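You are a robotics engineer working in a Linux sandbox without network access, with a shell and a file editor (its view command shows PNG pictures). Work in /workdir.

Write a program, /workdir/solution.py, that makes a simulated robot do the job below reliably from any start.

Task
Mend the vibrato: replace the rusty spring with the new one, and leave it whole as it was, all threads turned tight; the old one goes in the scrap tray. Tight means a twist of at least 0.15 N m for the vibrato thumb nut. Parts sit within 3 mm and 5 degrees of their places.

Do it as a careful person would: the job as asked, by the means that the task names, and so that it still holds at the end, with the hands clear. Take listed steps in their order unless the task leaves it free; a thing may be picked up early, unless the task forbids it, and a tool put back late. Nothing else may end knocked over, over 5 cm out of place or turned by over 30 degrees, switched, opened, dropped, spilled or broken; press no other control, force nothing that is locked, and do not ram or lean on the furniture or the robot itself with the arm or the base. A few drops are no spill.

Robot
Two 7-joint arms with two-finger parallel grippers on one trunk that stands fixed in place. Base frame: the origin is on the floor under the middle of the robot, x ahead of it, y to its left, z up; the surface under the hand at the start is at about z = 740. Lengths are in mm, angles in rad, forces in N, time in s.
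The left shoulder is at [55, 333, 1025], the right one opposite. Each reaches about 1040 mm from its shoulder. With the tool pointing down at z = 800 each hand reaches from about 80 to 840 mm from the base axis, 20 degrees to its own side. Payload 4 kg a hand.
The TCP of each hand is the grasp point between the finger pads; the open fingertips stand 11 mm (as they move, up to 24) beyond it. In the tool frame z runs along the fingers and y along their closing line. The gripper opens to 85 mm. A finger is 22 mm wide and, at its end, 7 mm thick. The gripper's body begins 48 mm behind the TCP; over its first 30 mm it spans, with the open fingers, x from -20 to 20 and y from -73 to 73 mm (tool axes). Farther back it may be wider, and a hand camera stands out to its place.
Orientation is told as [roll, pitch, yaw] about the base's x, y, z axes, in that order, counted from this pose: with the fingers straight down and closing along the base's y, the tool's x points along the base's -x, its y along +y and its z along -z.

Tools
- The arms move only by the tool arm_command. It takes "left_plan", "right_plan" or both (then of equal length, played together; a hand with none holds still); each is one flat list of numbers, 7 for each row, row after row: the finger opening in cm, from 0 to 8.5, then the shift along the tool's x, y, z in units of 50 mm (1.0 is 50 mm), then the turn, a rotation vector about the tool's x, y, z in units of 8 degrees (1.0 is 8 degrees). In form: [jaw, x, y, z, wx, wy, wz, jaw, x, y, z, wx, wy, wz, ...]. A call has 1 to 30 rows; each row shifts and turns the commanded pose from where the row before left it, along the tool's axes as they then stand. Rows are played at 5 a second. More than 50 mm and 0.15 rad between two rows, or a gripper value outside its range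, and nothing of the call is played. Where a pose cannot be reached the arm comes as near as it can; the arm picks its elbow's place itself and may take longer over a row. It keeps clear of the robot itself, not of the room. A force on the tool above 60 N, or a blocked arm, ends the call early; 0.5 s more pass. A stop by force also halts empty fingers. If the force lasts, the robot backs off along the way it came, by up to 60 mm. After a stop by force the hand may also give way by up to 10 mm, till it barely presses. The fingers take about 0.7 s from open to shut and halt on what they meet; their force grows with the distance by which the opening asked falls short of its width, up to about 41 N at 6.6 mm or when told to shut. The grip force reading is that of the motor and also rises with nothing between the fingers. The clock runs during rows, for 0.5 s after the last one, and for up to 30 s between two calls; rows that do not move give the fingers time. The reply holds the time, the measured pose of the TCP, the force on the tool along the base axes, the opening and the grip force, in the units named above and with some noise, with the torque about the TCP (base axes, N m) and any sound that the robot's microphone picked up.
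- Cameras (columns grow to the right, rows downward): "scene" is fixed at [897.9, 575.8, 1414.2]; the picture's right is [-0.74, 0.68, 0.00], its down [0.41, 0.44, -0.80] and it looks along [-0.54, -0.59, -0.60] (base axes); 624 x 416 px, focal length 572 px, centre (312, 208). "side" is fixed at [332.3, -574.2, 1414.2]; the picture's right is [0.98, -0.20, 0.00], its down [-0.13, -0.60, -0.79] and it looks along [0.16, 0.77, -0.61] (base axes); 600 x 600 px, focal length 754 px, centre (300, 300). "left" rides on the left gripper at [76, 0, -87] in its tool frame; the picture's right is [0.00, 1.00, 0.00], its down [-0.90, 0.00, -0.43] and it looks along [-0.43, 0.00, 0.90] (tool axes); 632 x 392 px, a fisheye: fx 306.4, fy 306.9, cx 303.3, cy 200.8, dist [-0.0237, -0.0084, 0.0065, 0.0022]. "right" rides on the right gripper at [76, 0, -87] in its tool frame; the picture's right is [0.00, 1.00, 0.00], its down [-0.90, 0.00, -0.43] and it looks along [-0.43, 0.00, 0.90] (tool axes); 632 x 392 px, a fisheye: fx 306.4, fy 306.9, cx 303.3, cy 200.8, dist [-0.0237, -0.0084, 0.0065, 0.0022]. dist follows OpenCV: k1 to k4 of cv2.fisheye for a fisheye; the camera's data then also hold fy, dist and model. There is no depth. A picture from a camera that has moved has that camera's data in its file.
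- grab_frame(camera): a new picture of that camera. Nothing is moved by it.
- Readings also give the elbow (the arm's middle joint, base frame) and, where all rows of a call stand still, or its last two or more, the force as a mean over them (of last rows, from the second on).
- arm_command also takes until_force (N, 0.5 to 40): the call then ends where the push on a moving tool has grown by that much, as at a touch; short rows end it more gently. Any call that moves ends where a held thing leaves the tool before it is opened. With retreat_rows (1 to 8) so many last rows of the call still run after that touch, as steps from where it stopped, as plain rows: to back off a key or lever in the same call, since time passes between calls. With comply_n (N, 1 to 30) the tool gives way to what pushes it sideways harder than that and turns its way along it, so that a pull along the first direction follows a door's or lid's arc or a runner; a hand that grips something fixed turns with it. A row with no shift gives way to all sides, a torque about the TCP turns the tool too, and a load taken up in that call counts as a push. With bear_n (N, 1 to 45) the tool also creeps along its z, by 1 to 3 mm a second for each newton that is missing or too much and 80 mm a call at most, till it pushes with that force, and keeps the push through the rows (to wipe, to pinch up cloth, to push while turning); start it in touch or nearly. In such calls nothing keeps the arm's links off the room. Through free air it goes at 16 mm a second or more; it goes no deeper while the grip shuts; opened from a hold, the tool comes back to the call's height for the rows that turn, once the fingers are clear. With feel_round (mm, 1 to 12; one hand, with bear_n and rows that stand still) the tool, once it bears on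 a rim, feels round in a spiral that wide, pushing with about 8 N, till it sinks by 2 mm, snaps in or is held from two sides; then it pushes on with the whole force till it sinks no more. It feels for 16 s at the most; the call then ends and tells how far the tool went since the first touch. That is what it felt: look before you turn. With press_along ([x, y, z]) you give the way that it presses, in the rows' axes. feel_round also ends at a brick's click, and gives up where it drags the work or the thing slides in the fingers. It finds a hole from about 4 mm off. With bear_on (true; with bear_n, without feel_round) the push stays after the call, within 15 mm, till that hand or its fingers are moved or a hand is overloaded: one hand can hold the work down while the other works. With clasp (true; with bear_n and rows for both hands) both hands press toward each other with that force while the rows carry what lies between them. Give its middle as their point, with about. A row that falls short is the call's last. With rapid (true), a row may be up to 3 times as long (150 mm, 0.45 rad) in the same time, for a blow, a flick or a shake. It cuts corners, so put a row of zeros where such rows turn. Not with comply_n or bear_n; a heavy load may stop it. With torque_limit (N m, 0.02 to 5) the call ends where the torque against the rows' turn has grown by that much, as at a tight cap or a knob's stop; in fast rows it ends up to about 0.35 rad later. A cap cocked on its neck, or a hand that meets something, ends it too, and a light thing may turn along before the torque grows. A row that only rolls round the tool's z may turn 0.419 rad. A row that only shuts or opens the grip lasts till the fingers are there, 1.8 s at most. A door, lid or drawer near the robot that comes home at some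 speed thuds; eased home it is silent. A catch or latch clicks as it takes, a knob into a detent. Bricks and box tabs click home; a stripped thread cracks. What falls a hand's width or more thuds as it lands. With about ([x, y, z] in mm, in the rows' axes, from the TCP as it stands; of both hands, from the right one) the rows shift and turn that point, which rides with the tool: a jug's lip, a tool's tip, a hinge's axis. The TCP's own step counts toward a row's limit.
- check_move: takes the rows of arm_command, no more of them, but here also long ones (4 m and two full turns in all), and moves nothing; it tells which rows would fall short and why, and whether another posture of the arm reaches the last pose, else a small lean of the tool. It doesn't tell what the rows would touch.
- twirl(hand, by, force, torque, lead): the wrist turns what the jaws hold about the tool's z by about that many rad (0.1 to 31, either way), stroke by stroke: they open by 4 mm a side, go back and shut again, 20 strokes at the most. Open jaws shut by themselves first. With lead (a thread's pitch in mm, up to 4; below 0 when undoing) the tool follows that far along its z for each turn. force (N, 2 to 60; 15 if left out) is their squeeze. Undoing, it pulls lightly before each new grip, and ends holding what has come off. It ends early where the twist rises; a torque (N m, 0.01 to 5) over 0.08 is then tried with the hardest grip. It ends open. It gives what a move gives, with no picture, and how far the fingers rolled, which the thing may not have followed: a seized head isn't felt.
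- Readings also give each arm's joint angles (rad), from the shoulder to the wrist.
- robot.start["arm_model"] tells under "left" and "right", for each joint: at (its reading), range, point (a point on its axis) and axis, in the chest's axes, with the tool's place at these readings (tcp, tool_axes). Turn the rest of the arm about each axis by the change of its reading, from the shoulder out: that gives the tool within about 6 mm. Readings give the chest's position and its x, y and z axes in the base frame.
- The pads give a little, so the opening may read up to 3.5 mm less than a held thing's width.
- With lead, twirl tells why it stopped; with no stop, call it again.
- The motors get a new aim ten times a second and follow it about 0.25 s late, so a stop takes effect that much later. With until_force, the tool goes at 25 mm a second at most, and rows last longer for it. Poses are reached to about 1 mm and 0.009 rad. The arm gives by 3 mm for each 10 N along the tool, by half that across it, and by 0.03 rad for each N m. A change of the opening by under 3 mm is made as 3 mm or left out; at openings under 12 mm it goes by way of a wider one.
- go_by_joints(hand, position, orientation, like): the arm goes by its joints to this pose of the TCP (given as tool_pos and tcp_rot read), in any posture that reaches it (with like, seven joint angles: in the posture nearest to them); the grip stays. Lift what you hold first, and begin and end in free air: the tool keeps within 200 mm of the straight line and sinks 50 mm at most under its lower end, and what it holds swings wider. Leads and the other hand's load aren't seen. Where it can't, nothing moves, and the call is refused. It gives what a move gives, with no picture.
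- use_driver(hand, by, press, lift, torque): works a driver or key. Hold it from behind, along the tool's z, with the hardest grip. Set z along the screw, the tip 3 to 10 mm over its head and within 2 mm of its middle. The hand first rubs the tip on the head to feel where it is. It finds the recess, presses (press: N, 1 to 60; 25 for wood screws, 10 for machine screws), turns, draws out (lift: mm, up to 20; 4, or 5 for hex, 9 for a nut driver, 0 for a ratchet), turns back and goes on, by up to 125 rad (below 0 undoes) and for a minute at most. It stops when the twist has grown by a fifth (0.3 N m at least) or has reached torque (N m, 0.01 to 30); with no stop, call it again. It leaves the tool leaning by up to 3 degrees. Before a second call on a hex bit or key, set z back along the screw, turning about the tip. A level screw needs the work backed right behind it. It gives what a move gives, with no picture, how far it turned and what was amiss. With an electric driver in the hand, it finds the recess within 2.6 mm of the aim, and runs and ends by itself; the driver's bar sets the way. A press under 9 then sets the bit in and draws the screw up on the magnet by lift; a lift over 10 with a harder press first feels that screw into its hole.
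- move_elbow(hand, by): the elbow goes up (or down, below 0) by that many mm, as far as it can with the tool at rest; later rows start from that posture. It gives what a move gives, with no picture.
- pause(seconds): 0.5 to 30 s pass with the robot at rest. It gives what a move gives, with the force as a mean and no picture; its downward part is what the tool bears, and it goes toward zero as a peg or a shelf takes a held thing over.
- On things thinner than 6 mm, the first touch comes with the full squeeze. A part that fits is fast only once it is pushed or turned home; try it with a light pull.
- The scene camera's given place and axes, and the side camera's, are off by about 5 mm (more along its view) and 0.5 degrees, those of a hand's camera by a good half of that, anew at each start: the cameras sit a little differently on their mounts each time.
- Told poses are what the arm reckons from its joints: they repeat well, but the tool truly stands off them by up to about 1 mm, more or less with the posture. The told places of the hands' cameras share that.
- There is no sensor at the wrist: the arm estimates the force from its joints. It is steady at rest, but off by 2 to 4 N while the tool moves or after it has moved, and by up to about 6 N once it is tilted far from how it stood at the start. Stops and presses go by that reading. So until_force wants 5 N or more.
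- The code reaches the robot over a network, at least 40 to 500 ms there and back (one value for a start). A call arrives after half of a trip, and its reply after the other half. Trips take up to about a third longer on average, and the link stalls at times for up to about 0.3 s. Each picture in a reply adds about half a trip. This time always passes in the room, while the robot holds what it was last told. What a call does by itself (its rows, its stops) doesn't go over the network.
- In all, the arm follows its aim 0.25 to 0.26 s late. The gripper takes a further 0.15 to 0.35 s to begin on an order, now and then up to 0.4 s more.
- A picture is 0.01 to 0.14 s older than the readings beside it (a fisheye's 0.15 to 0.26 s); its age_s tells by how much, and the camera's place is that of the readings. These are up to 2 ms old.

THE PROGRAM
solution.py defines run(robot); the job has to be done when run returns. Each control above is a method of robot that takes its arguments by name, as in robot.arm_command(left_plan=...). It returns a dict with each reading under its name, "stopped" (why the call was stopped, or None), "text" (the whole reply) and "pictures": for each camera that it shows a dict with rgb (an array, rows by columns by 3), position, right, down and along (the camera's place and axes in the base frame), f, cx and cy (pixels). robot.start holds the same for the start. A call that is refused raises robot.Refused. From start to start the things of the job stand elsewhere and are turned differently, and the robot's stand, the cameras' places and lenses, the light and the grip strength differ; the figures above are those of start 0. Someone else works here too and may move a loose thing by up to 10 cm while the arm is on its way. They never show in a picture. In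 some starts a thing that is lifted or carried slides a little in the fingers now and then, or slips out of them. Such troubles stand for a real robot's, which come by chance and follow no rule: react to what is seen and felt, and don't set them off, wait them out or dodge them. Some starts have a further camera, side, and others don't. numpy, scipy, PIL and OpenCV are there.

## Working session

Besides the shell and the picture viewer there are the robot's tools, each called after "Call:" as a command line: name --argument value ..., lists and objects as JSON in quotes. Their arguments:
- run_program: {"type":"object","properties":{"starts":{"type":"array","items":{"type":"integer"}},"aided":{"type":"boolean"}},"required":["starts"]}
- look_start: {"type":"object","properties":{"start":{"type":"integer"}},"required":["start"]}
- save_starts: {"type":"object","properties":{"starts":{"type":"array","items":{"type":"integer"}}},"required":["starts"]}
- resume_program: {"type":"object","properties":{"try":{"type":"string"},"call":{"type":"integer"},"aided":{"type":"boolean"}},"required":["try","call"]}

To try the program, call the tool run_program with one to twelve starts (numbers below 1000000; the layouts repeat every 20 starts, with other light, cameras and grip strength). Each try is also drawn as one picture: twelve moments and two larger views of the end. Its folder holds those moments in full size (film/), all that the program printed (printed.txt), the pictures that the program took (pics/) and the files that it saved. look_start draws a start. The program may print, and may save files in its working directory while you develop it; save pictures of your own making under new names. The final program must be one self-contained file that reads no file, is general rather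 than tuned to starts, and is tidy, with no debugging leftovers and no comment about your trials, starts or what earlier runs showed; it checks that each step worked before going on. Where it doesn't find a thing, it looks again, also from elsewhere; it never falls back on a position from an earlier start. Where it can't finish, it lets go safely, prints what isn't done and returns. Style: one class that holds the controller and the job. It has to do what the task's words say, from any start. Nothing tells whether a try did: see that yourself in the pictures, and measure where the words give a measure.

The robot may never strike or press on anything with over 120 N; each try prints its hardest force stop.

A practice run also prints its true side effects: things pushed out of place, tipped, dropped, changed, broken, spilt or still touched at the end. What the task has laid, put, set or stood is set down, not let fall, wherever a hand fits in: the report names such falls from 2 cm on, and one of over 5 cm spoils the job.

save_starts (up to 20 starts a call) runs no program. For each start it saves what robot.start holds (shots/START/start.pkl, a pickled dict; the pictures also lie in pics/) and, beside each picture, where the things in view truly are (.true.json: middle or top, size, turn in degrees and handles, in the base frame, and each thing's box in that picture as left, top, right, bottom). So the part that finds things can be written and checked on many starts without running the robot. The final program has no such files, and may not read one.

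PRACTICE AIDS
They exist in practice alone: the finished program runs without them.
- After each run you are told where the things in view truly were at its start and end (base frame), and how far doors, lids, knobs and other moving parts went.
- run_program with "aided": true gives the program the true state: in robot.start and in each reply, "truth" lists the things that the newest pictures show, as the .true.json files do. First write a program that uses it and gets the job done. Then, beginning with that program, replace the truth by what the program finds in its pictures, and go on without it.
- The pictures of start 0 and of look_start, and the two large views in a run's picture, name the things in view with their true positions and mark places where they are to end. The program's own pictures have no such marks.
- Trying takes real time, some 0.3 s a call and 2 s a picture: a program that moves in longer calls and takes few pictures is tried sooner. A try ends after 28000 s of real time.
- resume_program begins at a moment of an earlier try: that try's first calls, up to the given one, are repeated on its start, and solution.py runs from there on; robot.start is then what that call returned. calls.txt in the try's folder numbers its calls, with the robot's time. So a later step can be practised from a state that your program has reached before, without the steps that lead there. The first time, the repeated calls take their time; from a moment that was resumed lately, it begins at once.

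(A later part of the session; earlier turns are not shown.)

```bash
cd /workdir; ls; ls dev runs; wc -l dev/sol.py; sed -n 1,330p dev/sol.py
```

```text
dev
pics
runs
shots
solution.py
start0
summ.py
dev:
base.py
e1.py
e2.py
e3.py
e4.py
e5.py
e6.py
e7.py
fitdims.py
mont.py
offline.py
sol.py
vis.py

runs:
002_start0
003_start0
004_start0
005_start0
006_start0
007_start0
008_start0
009_start21
009_start22
009_start23
009_start24
009_start25
009_start27
009_start30
009_start31
009_start32
009_start34
009_start38
009_start39
1166 dev/sol.py
"""Mend the vibrato: swap its rusty spring for the new one and tighten it again.

The right hand does the work and its camera does the seeing. The left hand is
a rest under the tail of the handle, which tips over once the nut is loose.

A pose is [x, y, z, yaw, pitch, roll] in the base frame (mm, rad). A hand's own
z points from the fingers to the wrist, its camera sits on its -x side. The
vibrato's own frame lies on the mat under the stud, with x toward the tail.
"""
from itertools import product
from types import SimpleNamespace

import cv2
import numpy as np
from scipy.spatial.transform import Rotation

X, Y, Z, YAW, PITCH, ROLL = range(6)
QUARTER = np.pi / 2


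# ---------------------------------------------------------------- geometry

def wrap(angle, period=2 * np.pi):
    return (angle + period / 2) % period - period / 2


def ramp(value, zero, one):
    return np.clip((value - zero) / (one - zero), 0, 1)


def make_pose(position, yaw=0.0, pitch=0.0):
    return np.array([*position, yaw, pitch, 0.0], float)


def axes(pose):
    (cy, cp, cr), (sy, sp, sr) = np.cos(pose[3:]), np.sin(pose[3:])
    return np.array([[cy * cp, cy * sp * sr - sy * cr, cy * sp * cr + sy * sr],
                     [sy * cp, sy * sp * sr + cy * cr, sy * sp * cr - cy * sr],
                     [-sp, cp * sr, cp * cr]])


def to_base(pose, points):
    return np.asarray(points, float) @ axes(pose).T + pose[:3]


def to_own(pose, points):
    return (np.asarray(points, float) - pose[:3]) @ axes(pose)


def shifted(pose, x=0.0, y=0.0, z=0.0, yaw=0.0, pitch=0.0, roll=0.0):
    """The pose moved along its own axes and turned further."""
    return np.r_[to_base(pose, (x, y, z)), pose[3:] + (yaw, pitch, roll)]


def raised(pose, by):
    return pose + (0, 0, by, 0, 0, 0)


def apart(a, b):
    return float(np.hypot(a[X] - b[X], a[Y] - b[Y]))


def slab(x, y, half_x, half_y, corner, heights):
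    """Points round a rectangle with rounded corners, at each of the heights."""
    turn = (np.arange(32) + 0.5) * np.pi / 16
    ring = np.c_[np.cos(turn), np.sin(turn)]
    ring = np.sign(ring) * (half_x - corner, half_y - corner) + ring * corner + (x, y)
    return np.vstack([np.c_[ring, np.full(32, z)] for z in heights])


def cylinder(radius, height, x=0.0):
    return slab(x, 0, radius, radius, radius, (-height / 2, height / 2))


def outline(points, pose, eye):
    """Evenly spread points on a convex body's outline as seen from the eye, and points just ahead of them."""
    world = to_base(pose, points)
    flat = (world[:, :2] - eye[:2]) / np.maximum(eye[Z] - world[:, 2:], 1.0)
    hull = cv2.convexHull((1000 * flat).astype(np.float32), returnPoints=False)[:, 0]
    ring = points[np.r_[hull, hull[0]]]
    run = np.r_[0, np.cumsum(np.linalg.norm(np.diff(ring, axis=0), axis=1))]
    at = np.linspace(0, run[-1], max(32, int(run[-1] / 5)), endpoint=False)
    return [np.column_stack([np.interp(at + lead, run, c, period=run[-1]) for c in ring.T]) for lead in (0, -0.7, 0.7)]


def edge_offsets(image, pixels, normals, reach):
    """Where the image falls most steeply along each normal; whether it does at all; whether the place is in sight."""
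    steps = np.arange(-reach - 1.5, reach + 1.6, 0.5)
    grid = (pixels[:, None] + normals[:, None] * steps[:, None]).astype(np.float32)
    profile = cv2.remap(image, grid[..., 0], grid[..., 1], cv2.INTER_LINEAR, borderValue=np.nan)
    slope = np.nan_to_num(profile[:, :-4] - profile[:, 4:], nan=-1.0)
    best = (slope * (1 - 0.5 * (steps[2:-2] / (reach + 1)) ** 2))[:, 1:-1].argmax(axis=1) + 1
    before, peak, after = (slope[np.arange(len(best)), best + i] for i in (-1, 0, 1))
    between = np.clip(0.25 * (before - after) / np.minimum(before - 2 * peak + after, -1e-6), -0.5, 0.5)
    in_sight = np.isfinite(profile[:, np.abs(steps) <= 3]).all(axis=1)
    return steps[best + 2] + between, in_sight & (peak > 12), in_sight


def finger_reach(jaw):
    """How far the fingertips stand beyond the TCP at this opening."""
    return 57.15 * np.sqrt(1 - (0.656 - (85 - jaw) / 114.3) ** 2) - 33.1


def finger_points(jaw, side):
    tip, face = -finger_reach(jaw), jaw / 2
    profile = [(11, face, tip), (11, face + 7, tip), (11, face, tip + 16), (11, face + 13, tip + 16),
               (11, face, tip + 34), (11, face + 14, tip + 34), (14, face + 32, tip + 42),
               (20, min(face + 38, 73), tip + 56), (20, 70, 66), (20, 8, 45)]
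    return np.array([(k * half, side * y, z) for half, y, z in profile for k in (-1, 0, 1)])


def hand_points(jaw):
    """Points on the fingers, the camera and the wrist."""
    body = [(-63, 15, 89), (-89, 15, 77), (-100, 15, 102), (66, 20, 77), (38, 30, 62), (-38, 30, 62), (-78, 48, 147)]
    body += [(x, 35, z) for x in (-45, 45) for z in (120, 200, 280, 350)]
    body = [(x, k * y, z) for x, y, z in body for k in (-1, 0, 1)]
    return np.vstack([finger_points(jaw, -1), finger_points(jaw, 1), body])


# ------------------------------------------------- the things, by their size

TABLE_Z = 740.0
BOARD_HEIGHT = 13.0
STUD_TOP = 81.0
PITCH_OF_THREAD = 1.0
TRAY_FLOOR, TRAY_RIM = 4.0, 26.0

# Convex pieces, each with the picture feature that is high inside it.
VIBRATO = [(slab(5, -26, 99.9, 59.9, 1, (4, 28.6)), "warm"),
           (slab(-12.9, -26, 75.2, 44.2, 13, (36,)), "bright"),
           *[(slab(-65, y, 12.9, 4.8, 4.7, (36,)), "dark") for y in (-46, -26, -6)]]
NUT_IN_PLACE = [(slab(0, 0, 11, 11, 11, (83, 84)), "cool")]
# Boxes: x, y, half length, half width, top. Parts can lie on the first two.
VIBRATO_BOXES = [(5, -26, 100, 60, 30), (-13, -26, 75, 44, 36), (-33, -34, 10, 32, 55), (50, -28, 10, 38, 55),
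                 (-33, 0, 8, 8, 76), (0, 0, 4, 4, STUD_TOP)]
REST_BOXES = [(165, 0, 40, 36, 100), (330, 0, 150, 75, 260)]
TRAY_WALLS = [(k * 52, 0, 3, 43, TRAY_RIM) for k in (-1, 1)] + [(0, k * 40, 55, 3, TRAY_RIM) for k in (-1, 1)]

NUT, HANDLE, CAP, OLD, NEW, TRAY = "thumb nut", "handle", "spring cap", "rusty spring", "new spring", "scrap tray"
# width: between the fingers; level: of its underside when on the stud; grip: where it is held, along its own x.
THINGS = {
    NUT: SimpleNamespace(pieces=[cylinder(11, 11)], colour="grey", width=21.5, height=12, level=74, grip=0),
    CAP: SimpleNamespace(pieces=[cylinder(14, 6)], colour="grey", width=28, height=6, level=62, grip=0),
    OLD: SimpleNamespace(pieces=[cylinder(12, 26)], colour="rust", width=24, height=26, level=36, grip=0),
    NEW: SimpleNamespace(pieces=[cylinder(12, 26)], colour="grey", width=24, height=26, level=36, grip=0),
    HANDLE: SimpleNamespace(pieces=[cylinder(8, 6, -33), cylinder(12, 6), cylinder(9, 6, 128),
                                    slab(68, 0, 56, 7.5, 0.5, (-3, 3))],
                            colour="brass", width=15, height=6, level=68, grip=35),
    TRAY: SimpleNamespace(pieces=[slab(0, 0, 55, 42.5, 7, (-13, 13))], colour="red", height=26, grip=0),
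}

# ------------------------------------------------------------------ the robot

TOOL_AXES = np.diag([-1.0, 1.0, -1.0])
WRIST = (0, 0, 310)
REACH = 722.0
LEFT_STANDBY = (400, 430, 1100)
LEFT_POSTURE = [-1.2, 0.7, -1.6, 1.6, 0.6, 1.6, 1.2]
REST_PITCH = np.radians(65)
MAX_TILT = np.radians(45)
STROKE = 3 * QUARTER
TOUCH = 6.0
TWIST = 0.25

CELL = 2.0
GRID = np.stack(np.meshgrid(np.arange(100, 900, CELL), np.arange(-600, 600, CELL)), axis=-1)


class VibratoMender:
    """InterruptedError means that a step has to be taken again, RuntimeError that the job cannot go on."""

    def __init__(self, robot):
        self.robot = robot
        self.reading = dict(robot.start)
        self.aim = {hand: self.measured(hand) for hand in ("left", "right")}
        self.jaw = {hand: min(self.reading[hand + "_grip_width"], 85.0) for hand in self.aim}
        self.shoulder = np.add(self.reading["chest position"], robot.start["arm_model"]["right"]["point"][1])
        self.mount = np.zeros(6)        # how the right camera truly sits: shift and turn in its own axes
        self.site = None                # the vibrato's pose
        self.board = None               # the work board as a box
        self.rest = None                # the vibrato's pose that the left hand has been set for
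        self.stack = [OLD, CAP, HANDLE, NUT]
        self.loose = {}                 # where things lie, or have a place kept for them
        self.held = None
        self.nut_axis = None            # which way the top of a lying nut points, if known
        self.thread_strokes = 0
        self.bare_mat = np.zeros(GRID.shape[:2], bool)
        self.low_ground = np.zeros(GRID.shape[:2], bool)
        self.wall_distance = np.full(GRID.shape[:2], 1000.0)

    # ------------------------------------------------------------- moving

    def measured(self, hand="right"):
        return np.array([*self.reading[hand + "_tool_pos"], *self.reading[hand + "_tcp_rot"][::-1]], float)

    def wrist_angle(self, goal):
        """The right wrist's last joint as it would stand after turning straight to the goal's yaw."""
        now = self.aim["right"]
        bearing = [np.arctan2(*(to_base(pose, WRIST) - self.shoulder)[1::-1]) for pose in (now, goal)]
        return self.reading["right_joint angles"][6] + goal[YAW] - now[YAW] - (bearing[1] - bearing[0])

    def unwound(self, goal):
        """The same pose, with the whole turns in its yaw that keep the right wrist within its range."""
        angle = self.wrist_angle(goal)
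        return goal + (0, 0, 0, wrap(angle) - angle, 0, 0)

    def reachable(self, goal):
        limit = 2.85 - abs(goal[PITCH])
        return (np.linalg.norm(to_base(goal, WRIST) - self.shoulder) < REACH
                and abs(wrap(self.wrist_angle(goal))) < limit)

    def rows(self, start, goal, jaw, step):
        way = goal - start
        length = np.linalg.norm(way[:3])
        only_rolls = length < 3 and np.abs([*start[PITCH:], *goal[PITCH:]]).max() < 1e-6
        count = max(1, int(np.ceil(max(length / step, np.linalg.norm(way[3:]) / (0.4 if only_rolls else 0.14)))))
        frames = [axes(start + way * i / count) @ TOOL_AXES for i in range(count + 1)]
        return [[jaw / 10, *(way[:3] @ a / count / 50), *(Rotation.from_matrix(a.T @ b).as_rotvec() / np.radians(8))]
                for a, b in zip(frames, frames[1:])]

    def move(self, goal=None, jaw=None, hand="right", step=45.0, wait=0, loaded=False, **options):
        """Go straight to a pose. Tells whether the hand got there without a stop."""
        start = self.aim[hand]
        goal = start if goal is None else np.array(goal, float)
        self.jaw[hand] = self.jaw[hand] if jaw is None else jaw
        rows = self.rows(start, goal, self.jaw[hand], step) + [[self.jaw[hand] / 10, 0, 0, 0, 0, 0, 0]] * wait
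        for first in range(0, len(rows), 30):
            plan = [float(value) for row in rows[first:first + 30] for value in row]
            self.reading.update(self.robot.arm_command(**{hand + "_plan": plan}, **options))
            stopped, short = self.reading["stopped"], "out of reach" in self.reading["text"]
            if stopped or short:
                break
        here = self.measured(hand)
        here[YAW] = goal[YAW] + wrap(here[YAW] - goal[YAW])
        way, error = goal - start, here - goal
        if stopped and not short and "row's line" in stopped and np.abs(way[3:]).max() < 0.02:
            self.aim[hand] = start + way * ((here - start)[:3] @ way[:3]) / max(way[:3] @ way[:3], 1e-9)
        elif stopped or short:
            self.aim[hand] = here
        elif loaded:
            self.aim[hand] = goal
        else:
            slack = np.array([0.6, 0.6, 0.6, 0.012, 0.012, 0.012])
            self.aim[hand] = goal + error - np.clip(error, -slack, slack)
        self.check_still_held()
        return not (stopped or short)

    def check_still_held(self):
        if self.held and self.reading["right_grip_width"] < self.held.width - 3.5:
            name = self.held.name
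            self.loose[name], self.held, self.nut_axis = self.held_pose(self.measured()), None, None
            self.reading.update(self.robot.pause(seconds=1.5))
            raise InterruptedError(f"the {name} slipped out of the fingers")

    def lower(self, goal, step=1.5, expected=None):
        """Sink until something is touched, and give the height of the touch, or None if the goal is reached.

        The force reading wanders, so a touch counts only where it was expected or when it is felt twice.
        """
        last = None
        for _ in range(8):
            if self.move(goal, step=step, until_force=TOUCH, loaded=True):
                return None
            height = self.measured()[Z]
            if (expected is not None and height < expected + 1.2) or (last is not None and last - height < 0.8):
                break
            last, step = height, 1.0
        return height

    def travel(self, goal, jaw=None):
        """Bring the right hand to a pose: up, across at the lowest height that clears everything, and down."""
        start, goal = self.aim["right"], self.unwound(goal)
        jaw = self.jaw["right"] if jaw is None else jaw
        points = self.right_hand_points(max(jaw, self.jaw["right"]))
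        way = goal - start
        count = 2 + int(np.linalg.norm(way[:2]) / 6 + np.abs(way[3:]).sum() / 0.06)
        step = 25.0 if self.held else 45.0
        if apart(start, goal) > 3 or np.abs(way[3:]).max() > 0.05:
            path, boxes = np.linspace(start, goal, count), self.obstacles()
            for height in np.arange(max(start[Z], goal[Z]), self.site[Z] + 310, 8.0):
                path[:, Z] = height
                if all(self.gap(to_base(pose, points) - (0, 0, 5), boxes) > 4 for pose in path):
                    break
            if path[0, Z] > start[Z] + 1:
                self.move_fully(path[0], step=step)
            if path[-1, Z] > goal[Z] + 1:
                self.move_fully(path[-1], jaw, step=step)
        self.move_fully(self.unwound(goal), jaw, step=step, wait=1)

    def move_fully(self, goal, jaw=None, hand="right", **options):
        if not self.move(goal, jaw, hand, **options):
            raise InterruptedError(f"the {hand} hand did not get where it was sent")

    # ------------------------------------------------------ what stands where

    def on_stud(self, name):
        return raised(self.site, THINGS[name].level + THINGS[name].height / 2)

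    def where(self, name):
        return self.on_stud(name) if name in self.stack else self.loose.get(name)

    def held_pose(self, hand):
        return shifted(hand, *self.held.offset, yaw=self.held.yaw, pitch=self.held.pitch)

    def right_hand_points(self, jaw):
        points = hand_points(jaw)
        if self.held:
            points = np.vstack([points, to_base(self.held_pose(np.zeros(6)), self.body(self.held.name))])
        return points

    @staticmethod
    def body(name):
        points = np.vstack(THINGS[name].pieces)[::2]
        spine = [(x, y, -3) for x in range(-20, 125, 8) for y in (-8, 8)] if name == HANDLE else [(0, 0, 0)]
        return np.vstack([points, spine])

    @staticmethod
    def boxes(pose, sizes):
        """Rows of x, y, yaw, half length, half width and top in the base frame."""
        return [(*to_base(pose, (x, y, 0))[:2], pose[YAW], a, b, pose[Z] + top) for x, y, a, b, top in sizes]

    @staticmethod
    def distances(points, boxes):
        """Level distance from each point to each box, below zero inside it."""
        x, y, yaw, a, b, _ = np.transpose(boxes)
        dx, dy = points[:, :1] - x, points[:, 1:2] - y
        along = np.abs(dx * np.cos(yaw) + dy * np.sin(yaw)) - a
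        across = np.abs(dy * np.cos(yaw) - dx * np.sin(yaw)) - b
        return np.hypot(np.maximum(along, 0), np.maximum(across, 0)) + np.minimum(np.maximum(along, across), 0)
```

```bash
cd /workdir; sed -n 330,680p dev/sol.py
```

```text
    def floors(self, with_things=True):
        floors = [(0, 0, 0, 1e4, 1e4, self.site[Z] - BOARD_HEIGHT), self.board]
        if with_things:
            floors += self.boxes(self.site, VIBRATO_BOXES[:2])
            if TRAY in self.loose:
                floors += self.boxes(raised(self.loose[TRAY], -TRAY_RIM / 2), [(0, 0, 52, 40, TRAY_FLOOR)])
        return np.array(floors)

    def support(self, position, with_things=True):
        floors = self.floors(with_things)
        return floors[self.distances(position[None], floors)[0] < 0, 5].max()

    def obstacles(self, but=None, margin=0.0):
        boxes = [*self.floors(), *self.boxes(self.site, VIBRATO_BOXES[2:])]
        if self.rest is not None:
            boxes += self.boxes(self.rest, REST_BOXES)
        for name in {*self.stack, *self.loose} - {but}:
            pose = self.where(name)
            if name == TRAY:
                boxes += self.boxes(raised(pose, -TRAY_RIM / 2), TRAY_WALLS)
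                continue
            level = make_pose(pose[:3], pose[YAW])
            for piece in THINGS[name].pieces:
                points = to_own(level, to_base(pose, piece))
                low, high = points.min(axis=0), points.max(axis=0)
                half = (high - low)[:2] / 2 + (margin if name in self.loose else 0)
                boxes += self.boxes(level, [(*(low + high)[:2] / 2, *half, high[Z])])
        return np.array(boxes)

    @staticmethod
    def cells(points):
        index = np.round((points[:, :2] - GRID[0, 0]) / CELL).astype(int)
        return tuple(np.clip(index[:, ::-1], 0, np.subtract(GRID.shape[:2], 1)).T)

    def gap(self, points, boxes):
        """Least level distance from the points to whatever stands higher than they do."""
        to_boxes = np.where(points[:, 2:] < boxes[:, 5], self.distances(points, boxes), np.inf)
        height = points[:, Z] - self.site[Z] + BOARD_HEIGHT
        to_leaflet = np.where(height < 275, self.wall_distance[self.cells(points)] + height / 3, np.inf)
        return min(to_boxes.min(), to_leaflet.min())

    # ------------------------------------------------------------- seeing

    def project(self, view, points, mount=None):
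        mount = view.mount if mount is None else mount
        seen = ((points - view.eye) @ view.axes - mount[:3]) @ Rotation.from_rotvec(mount[3:]).as_matrix()
        radius = np.hypot(seen[..., 0], seen[..., 1]) + 1e-9
        angle = np.minimum(np.arctan2(radius, seen[..., 2]), 1.5)
        bent = angle * np.polyval([*view.bend[::-1], 1.0], angle ** 2) / radius
        return seen[..., :2] * bent[..., None] * view.focal + view.centre

    def covered(self, view, bodies, grow=0):
        """The pixels behind these convex bodies."""
        mask = np.zeros(view.light.shape, np.uint8)
        for points in bodies:
            edge = outline(points, np.zeros(6), view.eye)[0] if points[:, Z].max() < view.eye[Z] - 40 else points
            cv2.fillConvexPoly(mask, cv2.convexHull(np.round(self.project(view, edge)).astype(np.int32)), 1)
        return cv2.dilate(mask, np.ones((2 * grow + 1, 2 * grow + 1), np.uint8)) > 0

    def make_view(self, picture, hand="right"):
        red, green, blue = cv2.split(cv2.GaussianBlur(picture["rgb"].astype(np.float32), (0, 0), 0.7))
        light = red + green + blue + 30
        view = SimpleNamespace(
            eye=np.array(picture["position"]), axes=np.column_stack([picture[k] for k in ("right", "down", "along")]),
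            focal=np.array([picture["f"], picture["fy"]]), centre=np.array([picture["cx"], picture["cy"]]),
            bend=picture["dist"], mount=self.mount if hand == "right" else np.zeros(6), light=light)
        other = "left" if hand == "right" else "right"
        bodies = [to_base(self.measured(hand), finger_points(self.reading[hand + "_grip_width"], k)) for k in (-1, 1)]
        others = to_base(self.measured(other), hand_points(self.jaw[other]))
        others = others[(others - view.eye) @ view.axes[:, 2] > 20]
        rows, columns = np.indices(light.shape)
        view.hidden = (self.covered(view, bodies + ([others] if len(others) > 3 else []), grow=4)
                       | (np.hypot(columns - view.centre[0], rows - view.centre[1]) > 1.04 * view.focal[0]))

        warmth, redness = (red - blue) / light, (red - green) / light
        mat = ramp(warmth, -0.035, -0.07)
        table = ramp((green - (red + blue) / 2) / light, 0.018, 0.038) * ramp(redness, -0.005, -0.02)
        thing = (1 - mat) * (1 - table)
        view.mat_light = np.median(light[mat > 0.9]) if (mat > 0.9).any() else np.median(light)
        view.features = {
            "warm": red - blue, "cool": blue - red, "bright": green, "dark": -green,
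            "mat": 100 * mat, "table": 100 * table,
            "grey": 100 * thing * ramp(warmth, 0.11, 0.07),
            "brass": 100 * thing * ramp(redness, 0.10, 0.06) * ramp(light / view.mat_light, 0.8, 1.1),
            "rust": 100 * ramp(warmth, 0.06, 0.14) * ramp(light / view.mat_light, 1.5, 1.2)
                    * np.maximum(ramp(redness, 0.24, 0.2), ramp((green - blue) / light, 0.05, 0.08)),
            "red": 100 * ramp(redness, 0.16, 0.22)}
        for image in view.features.values():
            image[view.hidden] = np.nan
        return view

    def look(self):
        self.reading.update(self.robot.grab_frame(camera="right"))
        view = self.make_view(self.reading["pictures"]["right"])
        self.check_still_held()
        if self.board is not None and not self.held:
            self.map_ground(view)
        return view

    def plan_view(self, view, image, height, every=1):
        """The image as it falls on the level plane at this height."""
        grid = GRID[::every, ::every]
        pixels = self.project(view, np.dstack([grid, np.full(grid.shape[:2], height)])).astype(np.float32)
        return cv2.remap(image, pixels[..., 0], pixels[..., 1], cv2.INTER_LINEAR, borderValue=np.nan)

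    def map_ground(self, view):
        """Note where the mat is bare, and where the leaflet or something unseen may stand."""
        mat = self.plan_view(view, view.features["mat"], self.site[Z])
        table = self.plan_view(view, view.features["table"], self.site[Z] - BOARD_HEIGHT)
        steep = np.linalg.norm(GRID - view.eye[:2], axis=-1) < view.eye[Z] - self.site[Z]
        self.bare_mat = np.where(steep & np.isfinite(mat), mat > 50, self.bare_mat | (mat > 50) & ~self.low_ground)
        self.low_ground |= (mat > 50) | (table > 50)
        tall = ~self.low_ground & (GRID[..., X] > self.site[X])
        tall &= self.distances(GRID.reshape(-1, 2), [self.board]).reshape(tall.shape) > 0
        tall = cv2.morphologyEx(tall.astype(np.uint8), cv2.MORPH_OPEN, np.ones((49, 49), np.uint8))
        self.wall_distance = CELL * (cv2.distanceTransform(1 - tall, cv2.DIST_L2, 5)
                                     - cv2.distanceTransform(tall, cv2.DIST_L2, 5))

    def fit(self, model, pose, views, free, reaches=(8, 5, 3, 3), calibrate=False):
        """Move a model until its outline lies on the pictures' edges. Gives the pose and the share of edges met."""
        free = list(free) + (list(range(6, 12)) if calibrate else [])
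        spread = np.array([15, 15, 15, 0.4, 0.4, 0.4, 4, 4, 4, 0.01, 0.01, 0.01])[free]
        for reach in reaches:
            marks, in_sight = [], 0
            for view, (points, feature) in product(views, model):
                middle, behind, ahead = outline(points, pose, view.eye)
                pixels = self.project(view, to_base(pose, middle))
                along = self.project(view, to_base(pose, ahead)) - self.project(view, to_base(pose, behind))
                normals = along[:, ::-1] * (-1, 1) / (np.linalg.norm(along, axis=1, keepdims=True) + 1e-9)
                offsets, found, seen = edge_offsets(view.features[feature], pixels, normals, reach)
                near = view.focal[0] / np.linalg.norm(to_base(pose, points.mean(axis=0)) - view.eye)
                marks.append((view, middle[found], (pixels + normals * offsets[:, None])[found], normals[found], near))
                in_sight += seen.sum()
            if sum(len(mark[1]) for mark in marks) < 8:
                return pose, 0.0

            def misses(change):
                moved = shifted(pose, *change[:6])
                return np.concatenate([((self.project(v, to_base(moved, p), v.mount + change[6:]) - e) * n).sum(axis=1)
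                                       for v, p, e, n, _ in marks])

            change = np.zeros(12)
            miss = misses(change)
            slope = np.column_stack([(misses(1e-3 * np.eye(12)[i]) - miss) / 1e-3 for i in free])
            pull = np.r_[np.zeros(6), self.mount][free]
            for _ in range(6):
                weight = 1 / (1 + ((miss + slope @ change[free]) / (reach / 5)) ** 2)
                change[free] = -np.linalg.solve(slope.T @ (slope * weight[:, None]) + np.diag(spread ** -2.0),
                                                slope.T @ (miss * weight) + pull / spread ** 2)
            miss = misses(change)
            pose = shifted(pose, *change[:6])
            self.mount += change[6:]
        allowed = np.concatenate([np.full(len(mark[1]), max(0.9, 0.9 * mark[4])) for mark in marks])
        return pose, float((np.abs(miss) < allowed).sum() / max(in_sight, 20))

    # ------------------------------------------------- finding the vibrato

    def spot_vibrato(self, views):
        """Rough pose: a block on the mat, with the bright plate toward one end. None if there is none."""
        level = TABLE_Z + BOARD_HEIGHT if self.site is None else self.site[Z]
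        blue, shine = 0.0, 0.0
        for view in views:
            blue = blue + np.nan_to_num(self.plan_view(view, view.features["mat"], level + 30, 2) / 50 - 1)
            shine = shine + np.nan_to_num(self.plan_view(view, view.features["brass"], level + 36, 2) / 50 - 1)
        span = np.arange(-45, 46) * 2 * CELL
        around = np.stack(np.meshgrid(span, span), axis=-1).reshape(-1, 2)
        best = (0.9 * len(views), None)
        for yaw in np.radians(np.arange(0, 360, 3)):
            block, plate = self.distances(around, self.boxes(make_pose((0, 0, 0), yaw), VIBRATO_BOXES[:2])).T
            score = 0.0
            for image, high, low in ((blue, (block > 0) & (block < 24), (block < 0) & (block > -24)),
                                     (shine, plate < 0, (plate > 0) & (block < 0))):
                kernel = (high / high.sum() - low / low.sum()).reshape(len(span), -1).astype(np.float32)
                score = score + cv2.filter2D(image, -1, kernel, borderType=cv2.BORDER_CONSTANT)
            if score.max() > best[0]:
                best = (score.max(), make_pose((*GRID[::2, ::2].reshape(-1, 2)[score.argmax()], level), yaw))
        return best[1]

    def find_vibrato(self):
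        views = [self.make_view(self.reading["pictures"][hand], hand) for hand in ("left", "right")]
        self.left_hand_away()
        for position in (None, (420, -50, 1040), (420, 150, 1040), (420, -250, 1040)):
            if position:
                self.move(self.unwound(make_pose(position)), wait=1)
                views = [self.look()]
            for view in views:
                self.site = self.spot_vibrato([view])
                if self.site is not None:
                    return
        raise RuntimeError("the vibrato is nowhere to be seen")

    def survey(self):
        """Look at the vibrato from four sides, which also tells how the camera sits on the hand."""
        for _ in range(4):
            views = []
            sides = [(-20, -20, 1), (15, -25, 0), (10, 0, 3), (0, 0, 2)]
            hands = [self.unwound(shifted(self.site, x, y, 150, yaw=-k * QUARTER + 2 * QUARTER)) for x, y, k in sides]
            for hand in sorted(hands, key=lambda pose: -pose[YAW]):
                self.move(hand, 85, wait=1)
                views.append(self.look())
            rough = self.spot_vibrato(views)
            if rough is None:
                rough = self.spot_vibrato(views[-1:])
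            if rough is not None:
                self.mount[:] = 0
                self.site, share = self.fit(VIBRATO + NUT_IN_PLACE, rough, views, (X, Y, Z, YAW),
                                            (12, 8, 5, 3, 3), calibrate=True)
                if share > 0.7:
                    return views
        raise RuntimeError("the vibrato could not be measured")

    def measure_nut_top(self, first_try=3.0):
        """Touch the top of the nut with the fingertips and give its height."""
        nominal = raised(self.site, THINGS[NUT].level + THINGS[NUT].height + finger_reach(12))
        nominal[YAW] = self.aim["right"][YAW]
        self.move_fully(raised(nominal, 25), 12, wait=1)
        self.move(raised(nominal, first_try), step=4, until_force=10)
        height = self.lower(raised(nominal, -14), step=1.0)
        self.move_fully(raised(nominal, 40))
        if height is None:
            raise InterruptedError("the nut is not where it was seen")
        return height - finger_reach(self.reading["right_grip_width"])

    def take_stock(self):
        """Measure the vibrato and the board, and make sure that the new spring and the tray are there."""
        views = self.survey()
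        level = self.measure_nut_top(first_try=12.0) - THINGS[NUT].level - THINGS[NUT].height
        self.mount[:3] += (0, 0, level - self.site[Z]) @ views[0].axes
        self.site[Z] = level
        self.site, _ = self.fit(VIBRATO + NUT_IN_PLACE, self.site, views, (X, Y, YAW), (3, 3), calibrate=True)
        self.move(self.unwound(shifted(self.site, -110, 0, 190)), 85, wait=1)
        views.append(self.look())

        mat = np.any([self.plan_view(view, view.features["mat"], level) > 50 for view in views], axis=0)
        mat = cv2.morphologyEx(mat.astype(np.uint8), cv2.MORPH_OPEN, np.ones((5, 5), np.uint8))
        _, labels, stats, _ = cv2.connectedComponentsWithStats(mat)
        mat = GRID[labels == 1 + stats[1:, cv2.CC_STAT_AREA].argmax()]
        centre, size, angle = cv2.minAreaRect(mat.astype(np.float32))
        self.board = (*centre, np.radians(angle), size[0] / 2 + 4, size[1] / 2 + 4, level)
        for view in views:
            self.map_ground(view)
        for name in (TRAY, NEW):
            seen = [found for view in views[-2:] for found in self.detect(name, view)]
            self.loose[name] = max(seen, key=lambda found: found[1])[0] if seen else self.find(name)

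    def check_vibrato(self):
        """Measure the vibrato again, from where the hand is, and keep the rest under its handle."""
        for attempt in range(4):
            view = self.look()
            for start in (self.site, None):
                start = self.spot_vibrato([view]) if start is None else start
                if start is None:
                    continue
                site, share = self.fit(VIBRATO, start, [view], (X, Y, YAW))
                if share > 0.6:
                    site[YAW] = self.site[YAW] + wrap(site[YAW] - self.site[YAW])
                    moved, self.site = apart(site, self.site), site
                    if self.rest is not None and apart(shifted(site, 130), shifted(self.rest, 130)) > 5:
                        self.set_rest()
                    return moved
            self.travel(shifted(self.site, 0, 0, 150 + 15 * attempt))
        raise RuntimeError("the vibrato is no longer to be seen")

    # ------------------------------------------------ finding loose things

    def model(self, name, view):
        """The thing's pieces, with a feature made for it in this view: its colour, less all that only looks like it."""
        image = view.features[THINGS[name].colour].copy()
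        if THINGS[name].colour == "grey":
            fixed = [to_base(self.site, slab(x, y, a - 3, b, 1, (top - 14, top))) for x, y, a, b, top in VIBRATO_BOXES[2:]]
            brass = [to_base(self.site, VIBRATO[0][0])]
            for other in {*self.stack, *self.loose} - {name, TRAY}:
                bodies = [to_base(self.where(other), piece) for piece in THINGS[other].pieces]
                (brass if other == HANDLE else fixed if other in self.stack else []).extend(bodies)
            image[self.covered(view, brass, grow=3) & (view.light > 1.75 * view.mat_light)] = 0
            image[self.covered(view, fixed, grow=1)] = np.nan
        if name in (OLD, NEW):
            disc = cv2.getStructuringElement(cv2.MORPH_ELLIPSE, (7, 7))
            filled = cv2.morphologyEx(np.nan_to_num(image), cv2.MORPH_CLOSE, disc)
            image = np.where(np.isnan(image), np.nan, filled)
        view.features[name] = image
        return [(piece, name) for piece in THINGS[name].pieces]

    def resting(self, name, seen, view, yaw, pitch):
        """The pose of a thing that rests on something and whose middle lies on the ray to the seen point."""
        half = THINGS[name].width / 2 if pitch else THINGS[name].height / 2
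        for floor in np.unique(self.floors(name != TRAY)[:, 5])[::-1]:
            position = view.eye + (seen - view.eye) * (floor + half - view.eye[Z]) / (seen[Z] - view.eye[Z])
            if self.support(position, name != TRAY) >= floor:
                break
        return make_pose(position, yaw, pitch)

    def detect(self, name, view):
        """All that may be this thing in the view, as (pose, share of its outline that is met), the best first."""
        thing, model = THINGS[name], self.model(name, view)
        height = self.site[Z] + thing.height / 2
        mask = (self.plan_view(view, view.features[name], height) > 50).astype(np.uint8)
        mask = cv2.morphologyEx(mask, cv2.MORPH_OPEN, np.ones((3, 3), np.uint8))
        near_ground = cv2.dilate(self.low_ground.astype(np.uint8), np.ones((21, 21), np.uint8)) > 0
        area = {HANDLE: 2900, TRAY: 9300}.get(name) or np.pi * thing.width ** 2 / 4
        found = []
        for contour in cv2.findContours(mask, cv2.RETR_EXTERNAL, cv2.CHAIN_APPROX_NONE)[0]:
            points = GRID[contour[:, 0, 1], contour[:, 0, 0]].astype(np.float32)
            centre, size, angle = cv2.minAreaRect(points)
            seen = np.array([*centre, height])
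            cell = self.cells(seen[None])
            on_board = self.distances(seen[None], [self.board])[0, 0] < 20
            if not 0.3 * area < cv2.contourArea(points) < 5 * area or self.wall_distance[cell][0] < 0:
                continue
            if not (on_board or near_ground[cell][0]):
                continue
            yaw = np.radians(angle) + (QUARTER if size[1] > size[0] else 0)
            if name == HANDLE:
                starts = [shifted(self.resting(name, seen, view, yaw + turn, 0), -48) for turn in (0, np.pi)]
            elif name == TRAY:
                starts = [self.resting(name, seen, view, yaw + turn, 0) for turn in (0, QUARTER)]
            else:
                starts = [self.resting(name, seen, view, 0, 0)]
                if name != CAP:
                    starts += [self.resting(name, seen, view, k * np.pi / 6, QUARTER) for k in range(6)]
            fits = [self.fit_resting(name, model, start, view, (14, 8, 5, 3, 3)) for start in starts]
            pose, share = max(fits, key=lambda fit: fit[1] - 0.08 * abs(fit[0][PITCH]))
            taken = any(apart(pose, self.loose[other]) < 8 for other in self.loose.keys() - {name, TRAY})
            if share > 0.4 and (name == TRAY or not taken):
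                found.append((pose, share))
        return sorted(found, key=lambda fit: -fit[1])

    def fit_resting(self, name, model, pose, view, reaches=(8, 5, 3, 3)):
        """Fit a thing that keeps its height and its lean."""
        level = make_pose(pose[:3], pose[YAW])
        leaning = [(to_base(make_pose((0, 0, 0), 0, pose[PITCH]), points), feature) for points, feature in model]
        turns = name in (HANDLE, TRAY) or abs(np.sin(pose[PITCH])) > 0.1
        level, share = self.fit(leaning, level, [view], (X, Y, YAW) if turns else (X, Y), reaches)
        return make_pose(level[:3], level[YAW], pose[PITCH]), share

    def look_at(self, spot, yaw, height):
        """Bring the camera over a spot, as far as the arm reaches, and take a picture."""
        for turn, back in product((0, QUARTER, -QUARTER, np.pi), (0, 30, 60, 100, 150)):
            hand = shifted(make_pose((*spot[:2], self.site[Z] + height), yaw + turn), 30)
            toward = self.shoulder[:2] - hand[:2]
            hand[:2] += back * toward / np.linalg.norm(toward)
            if self.reachable(hand) and self.gap(to_base(hand, hand_points(60)), self.obstacles()) > 8:
                self.travel(hand, None if self.held else 60)
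                break
        return self.look()

    def find(self, name):
        """Look for a loose thing: where it was seen last, from several sides, and then all over the table."""
        last = self.loose.get(name, self.site)
        yaw = last[YAW] if name == HANDLE else self.aim["right"][YAW]
```

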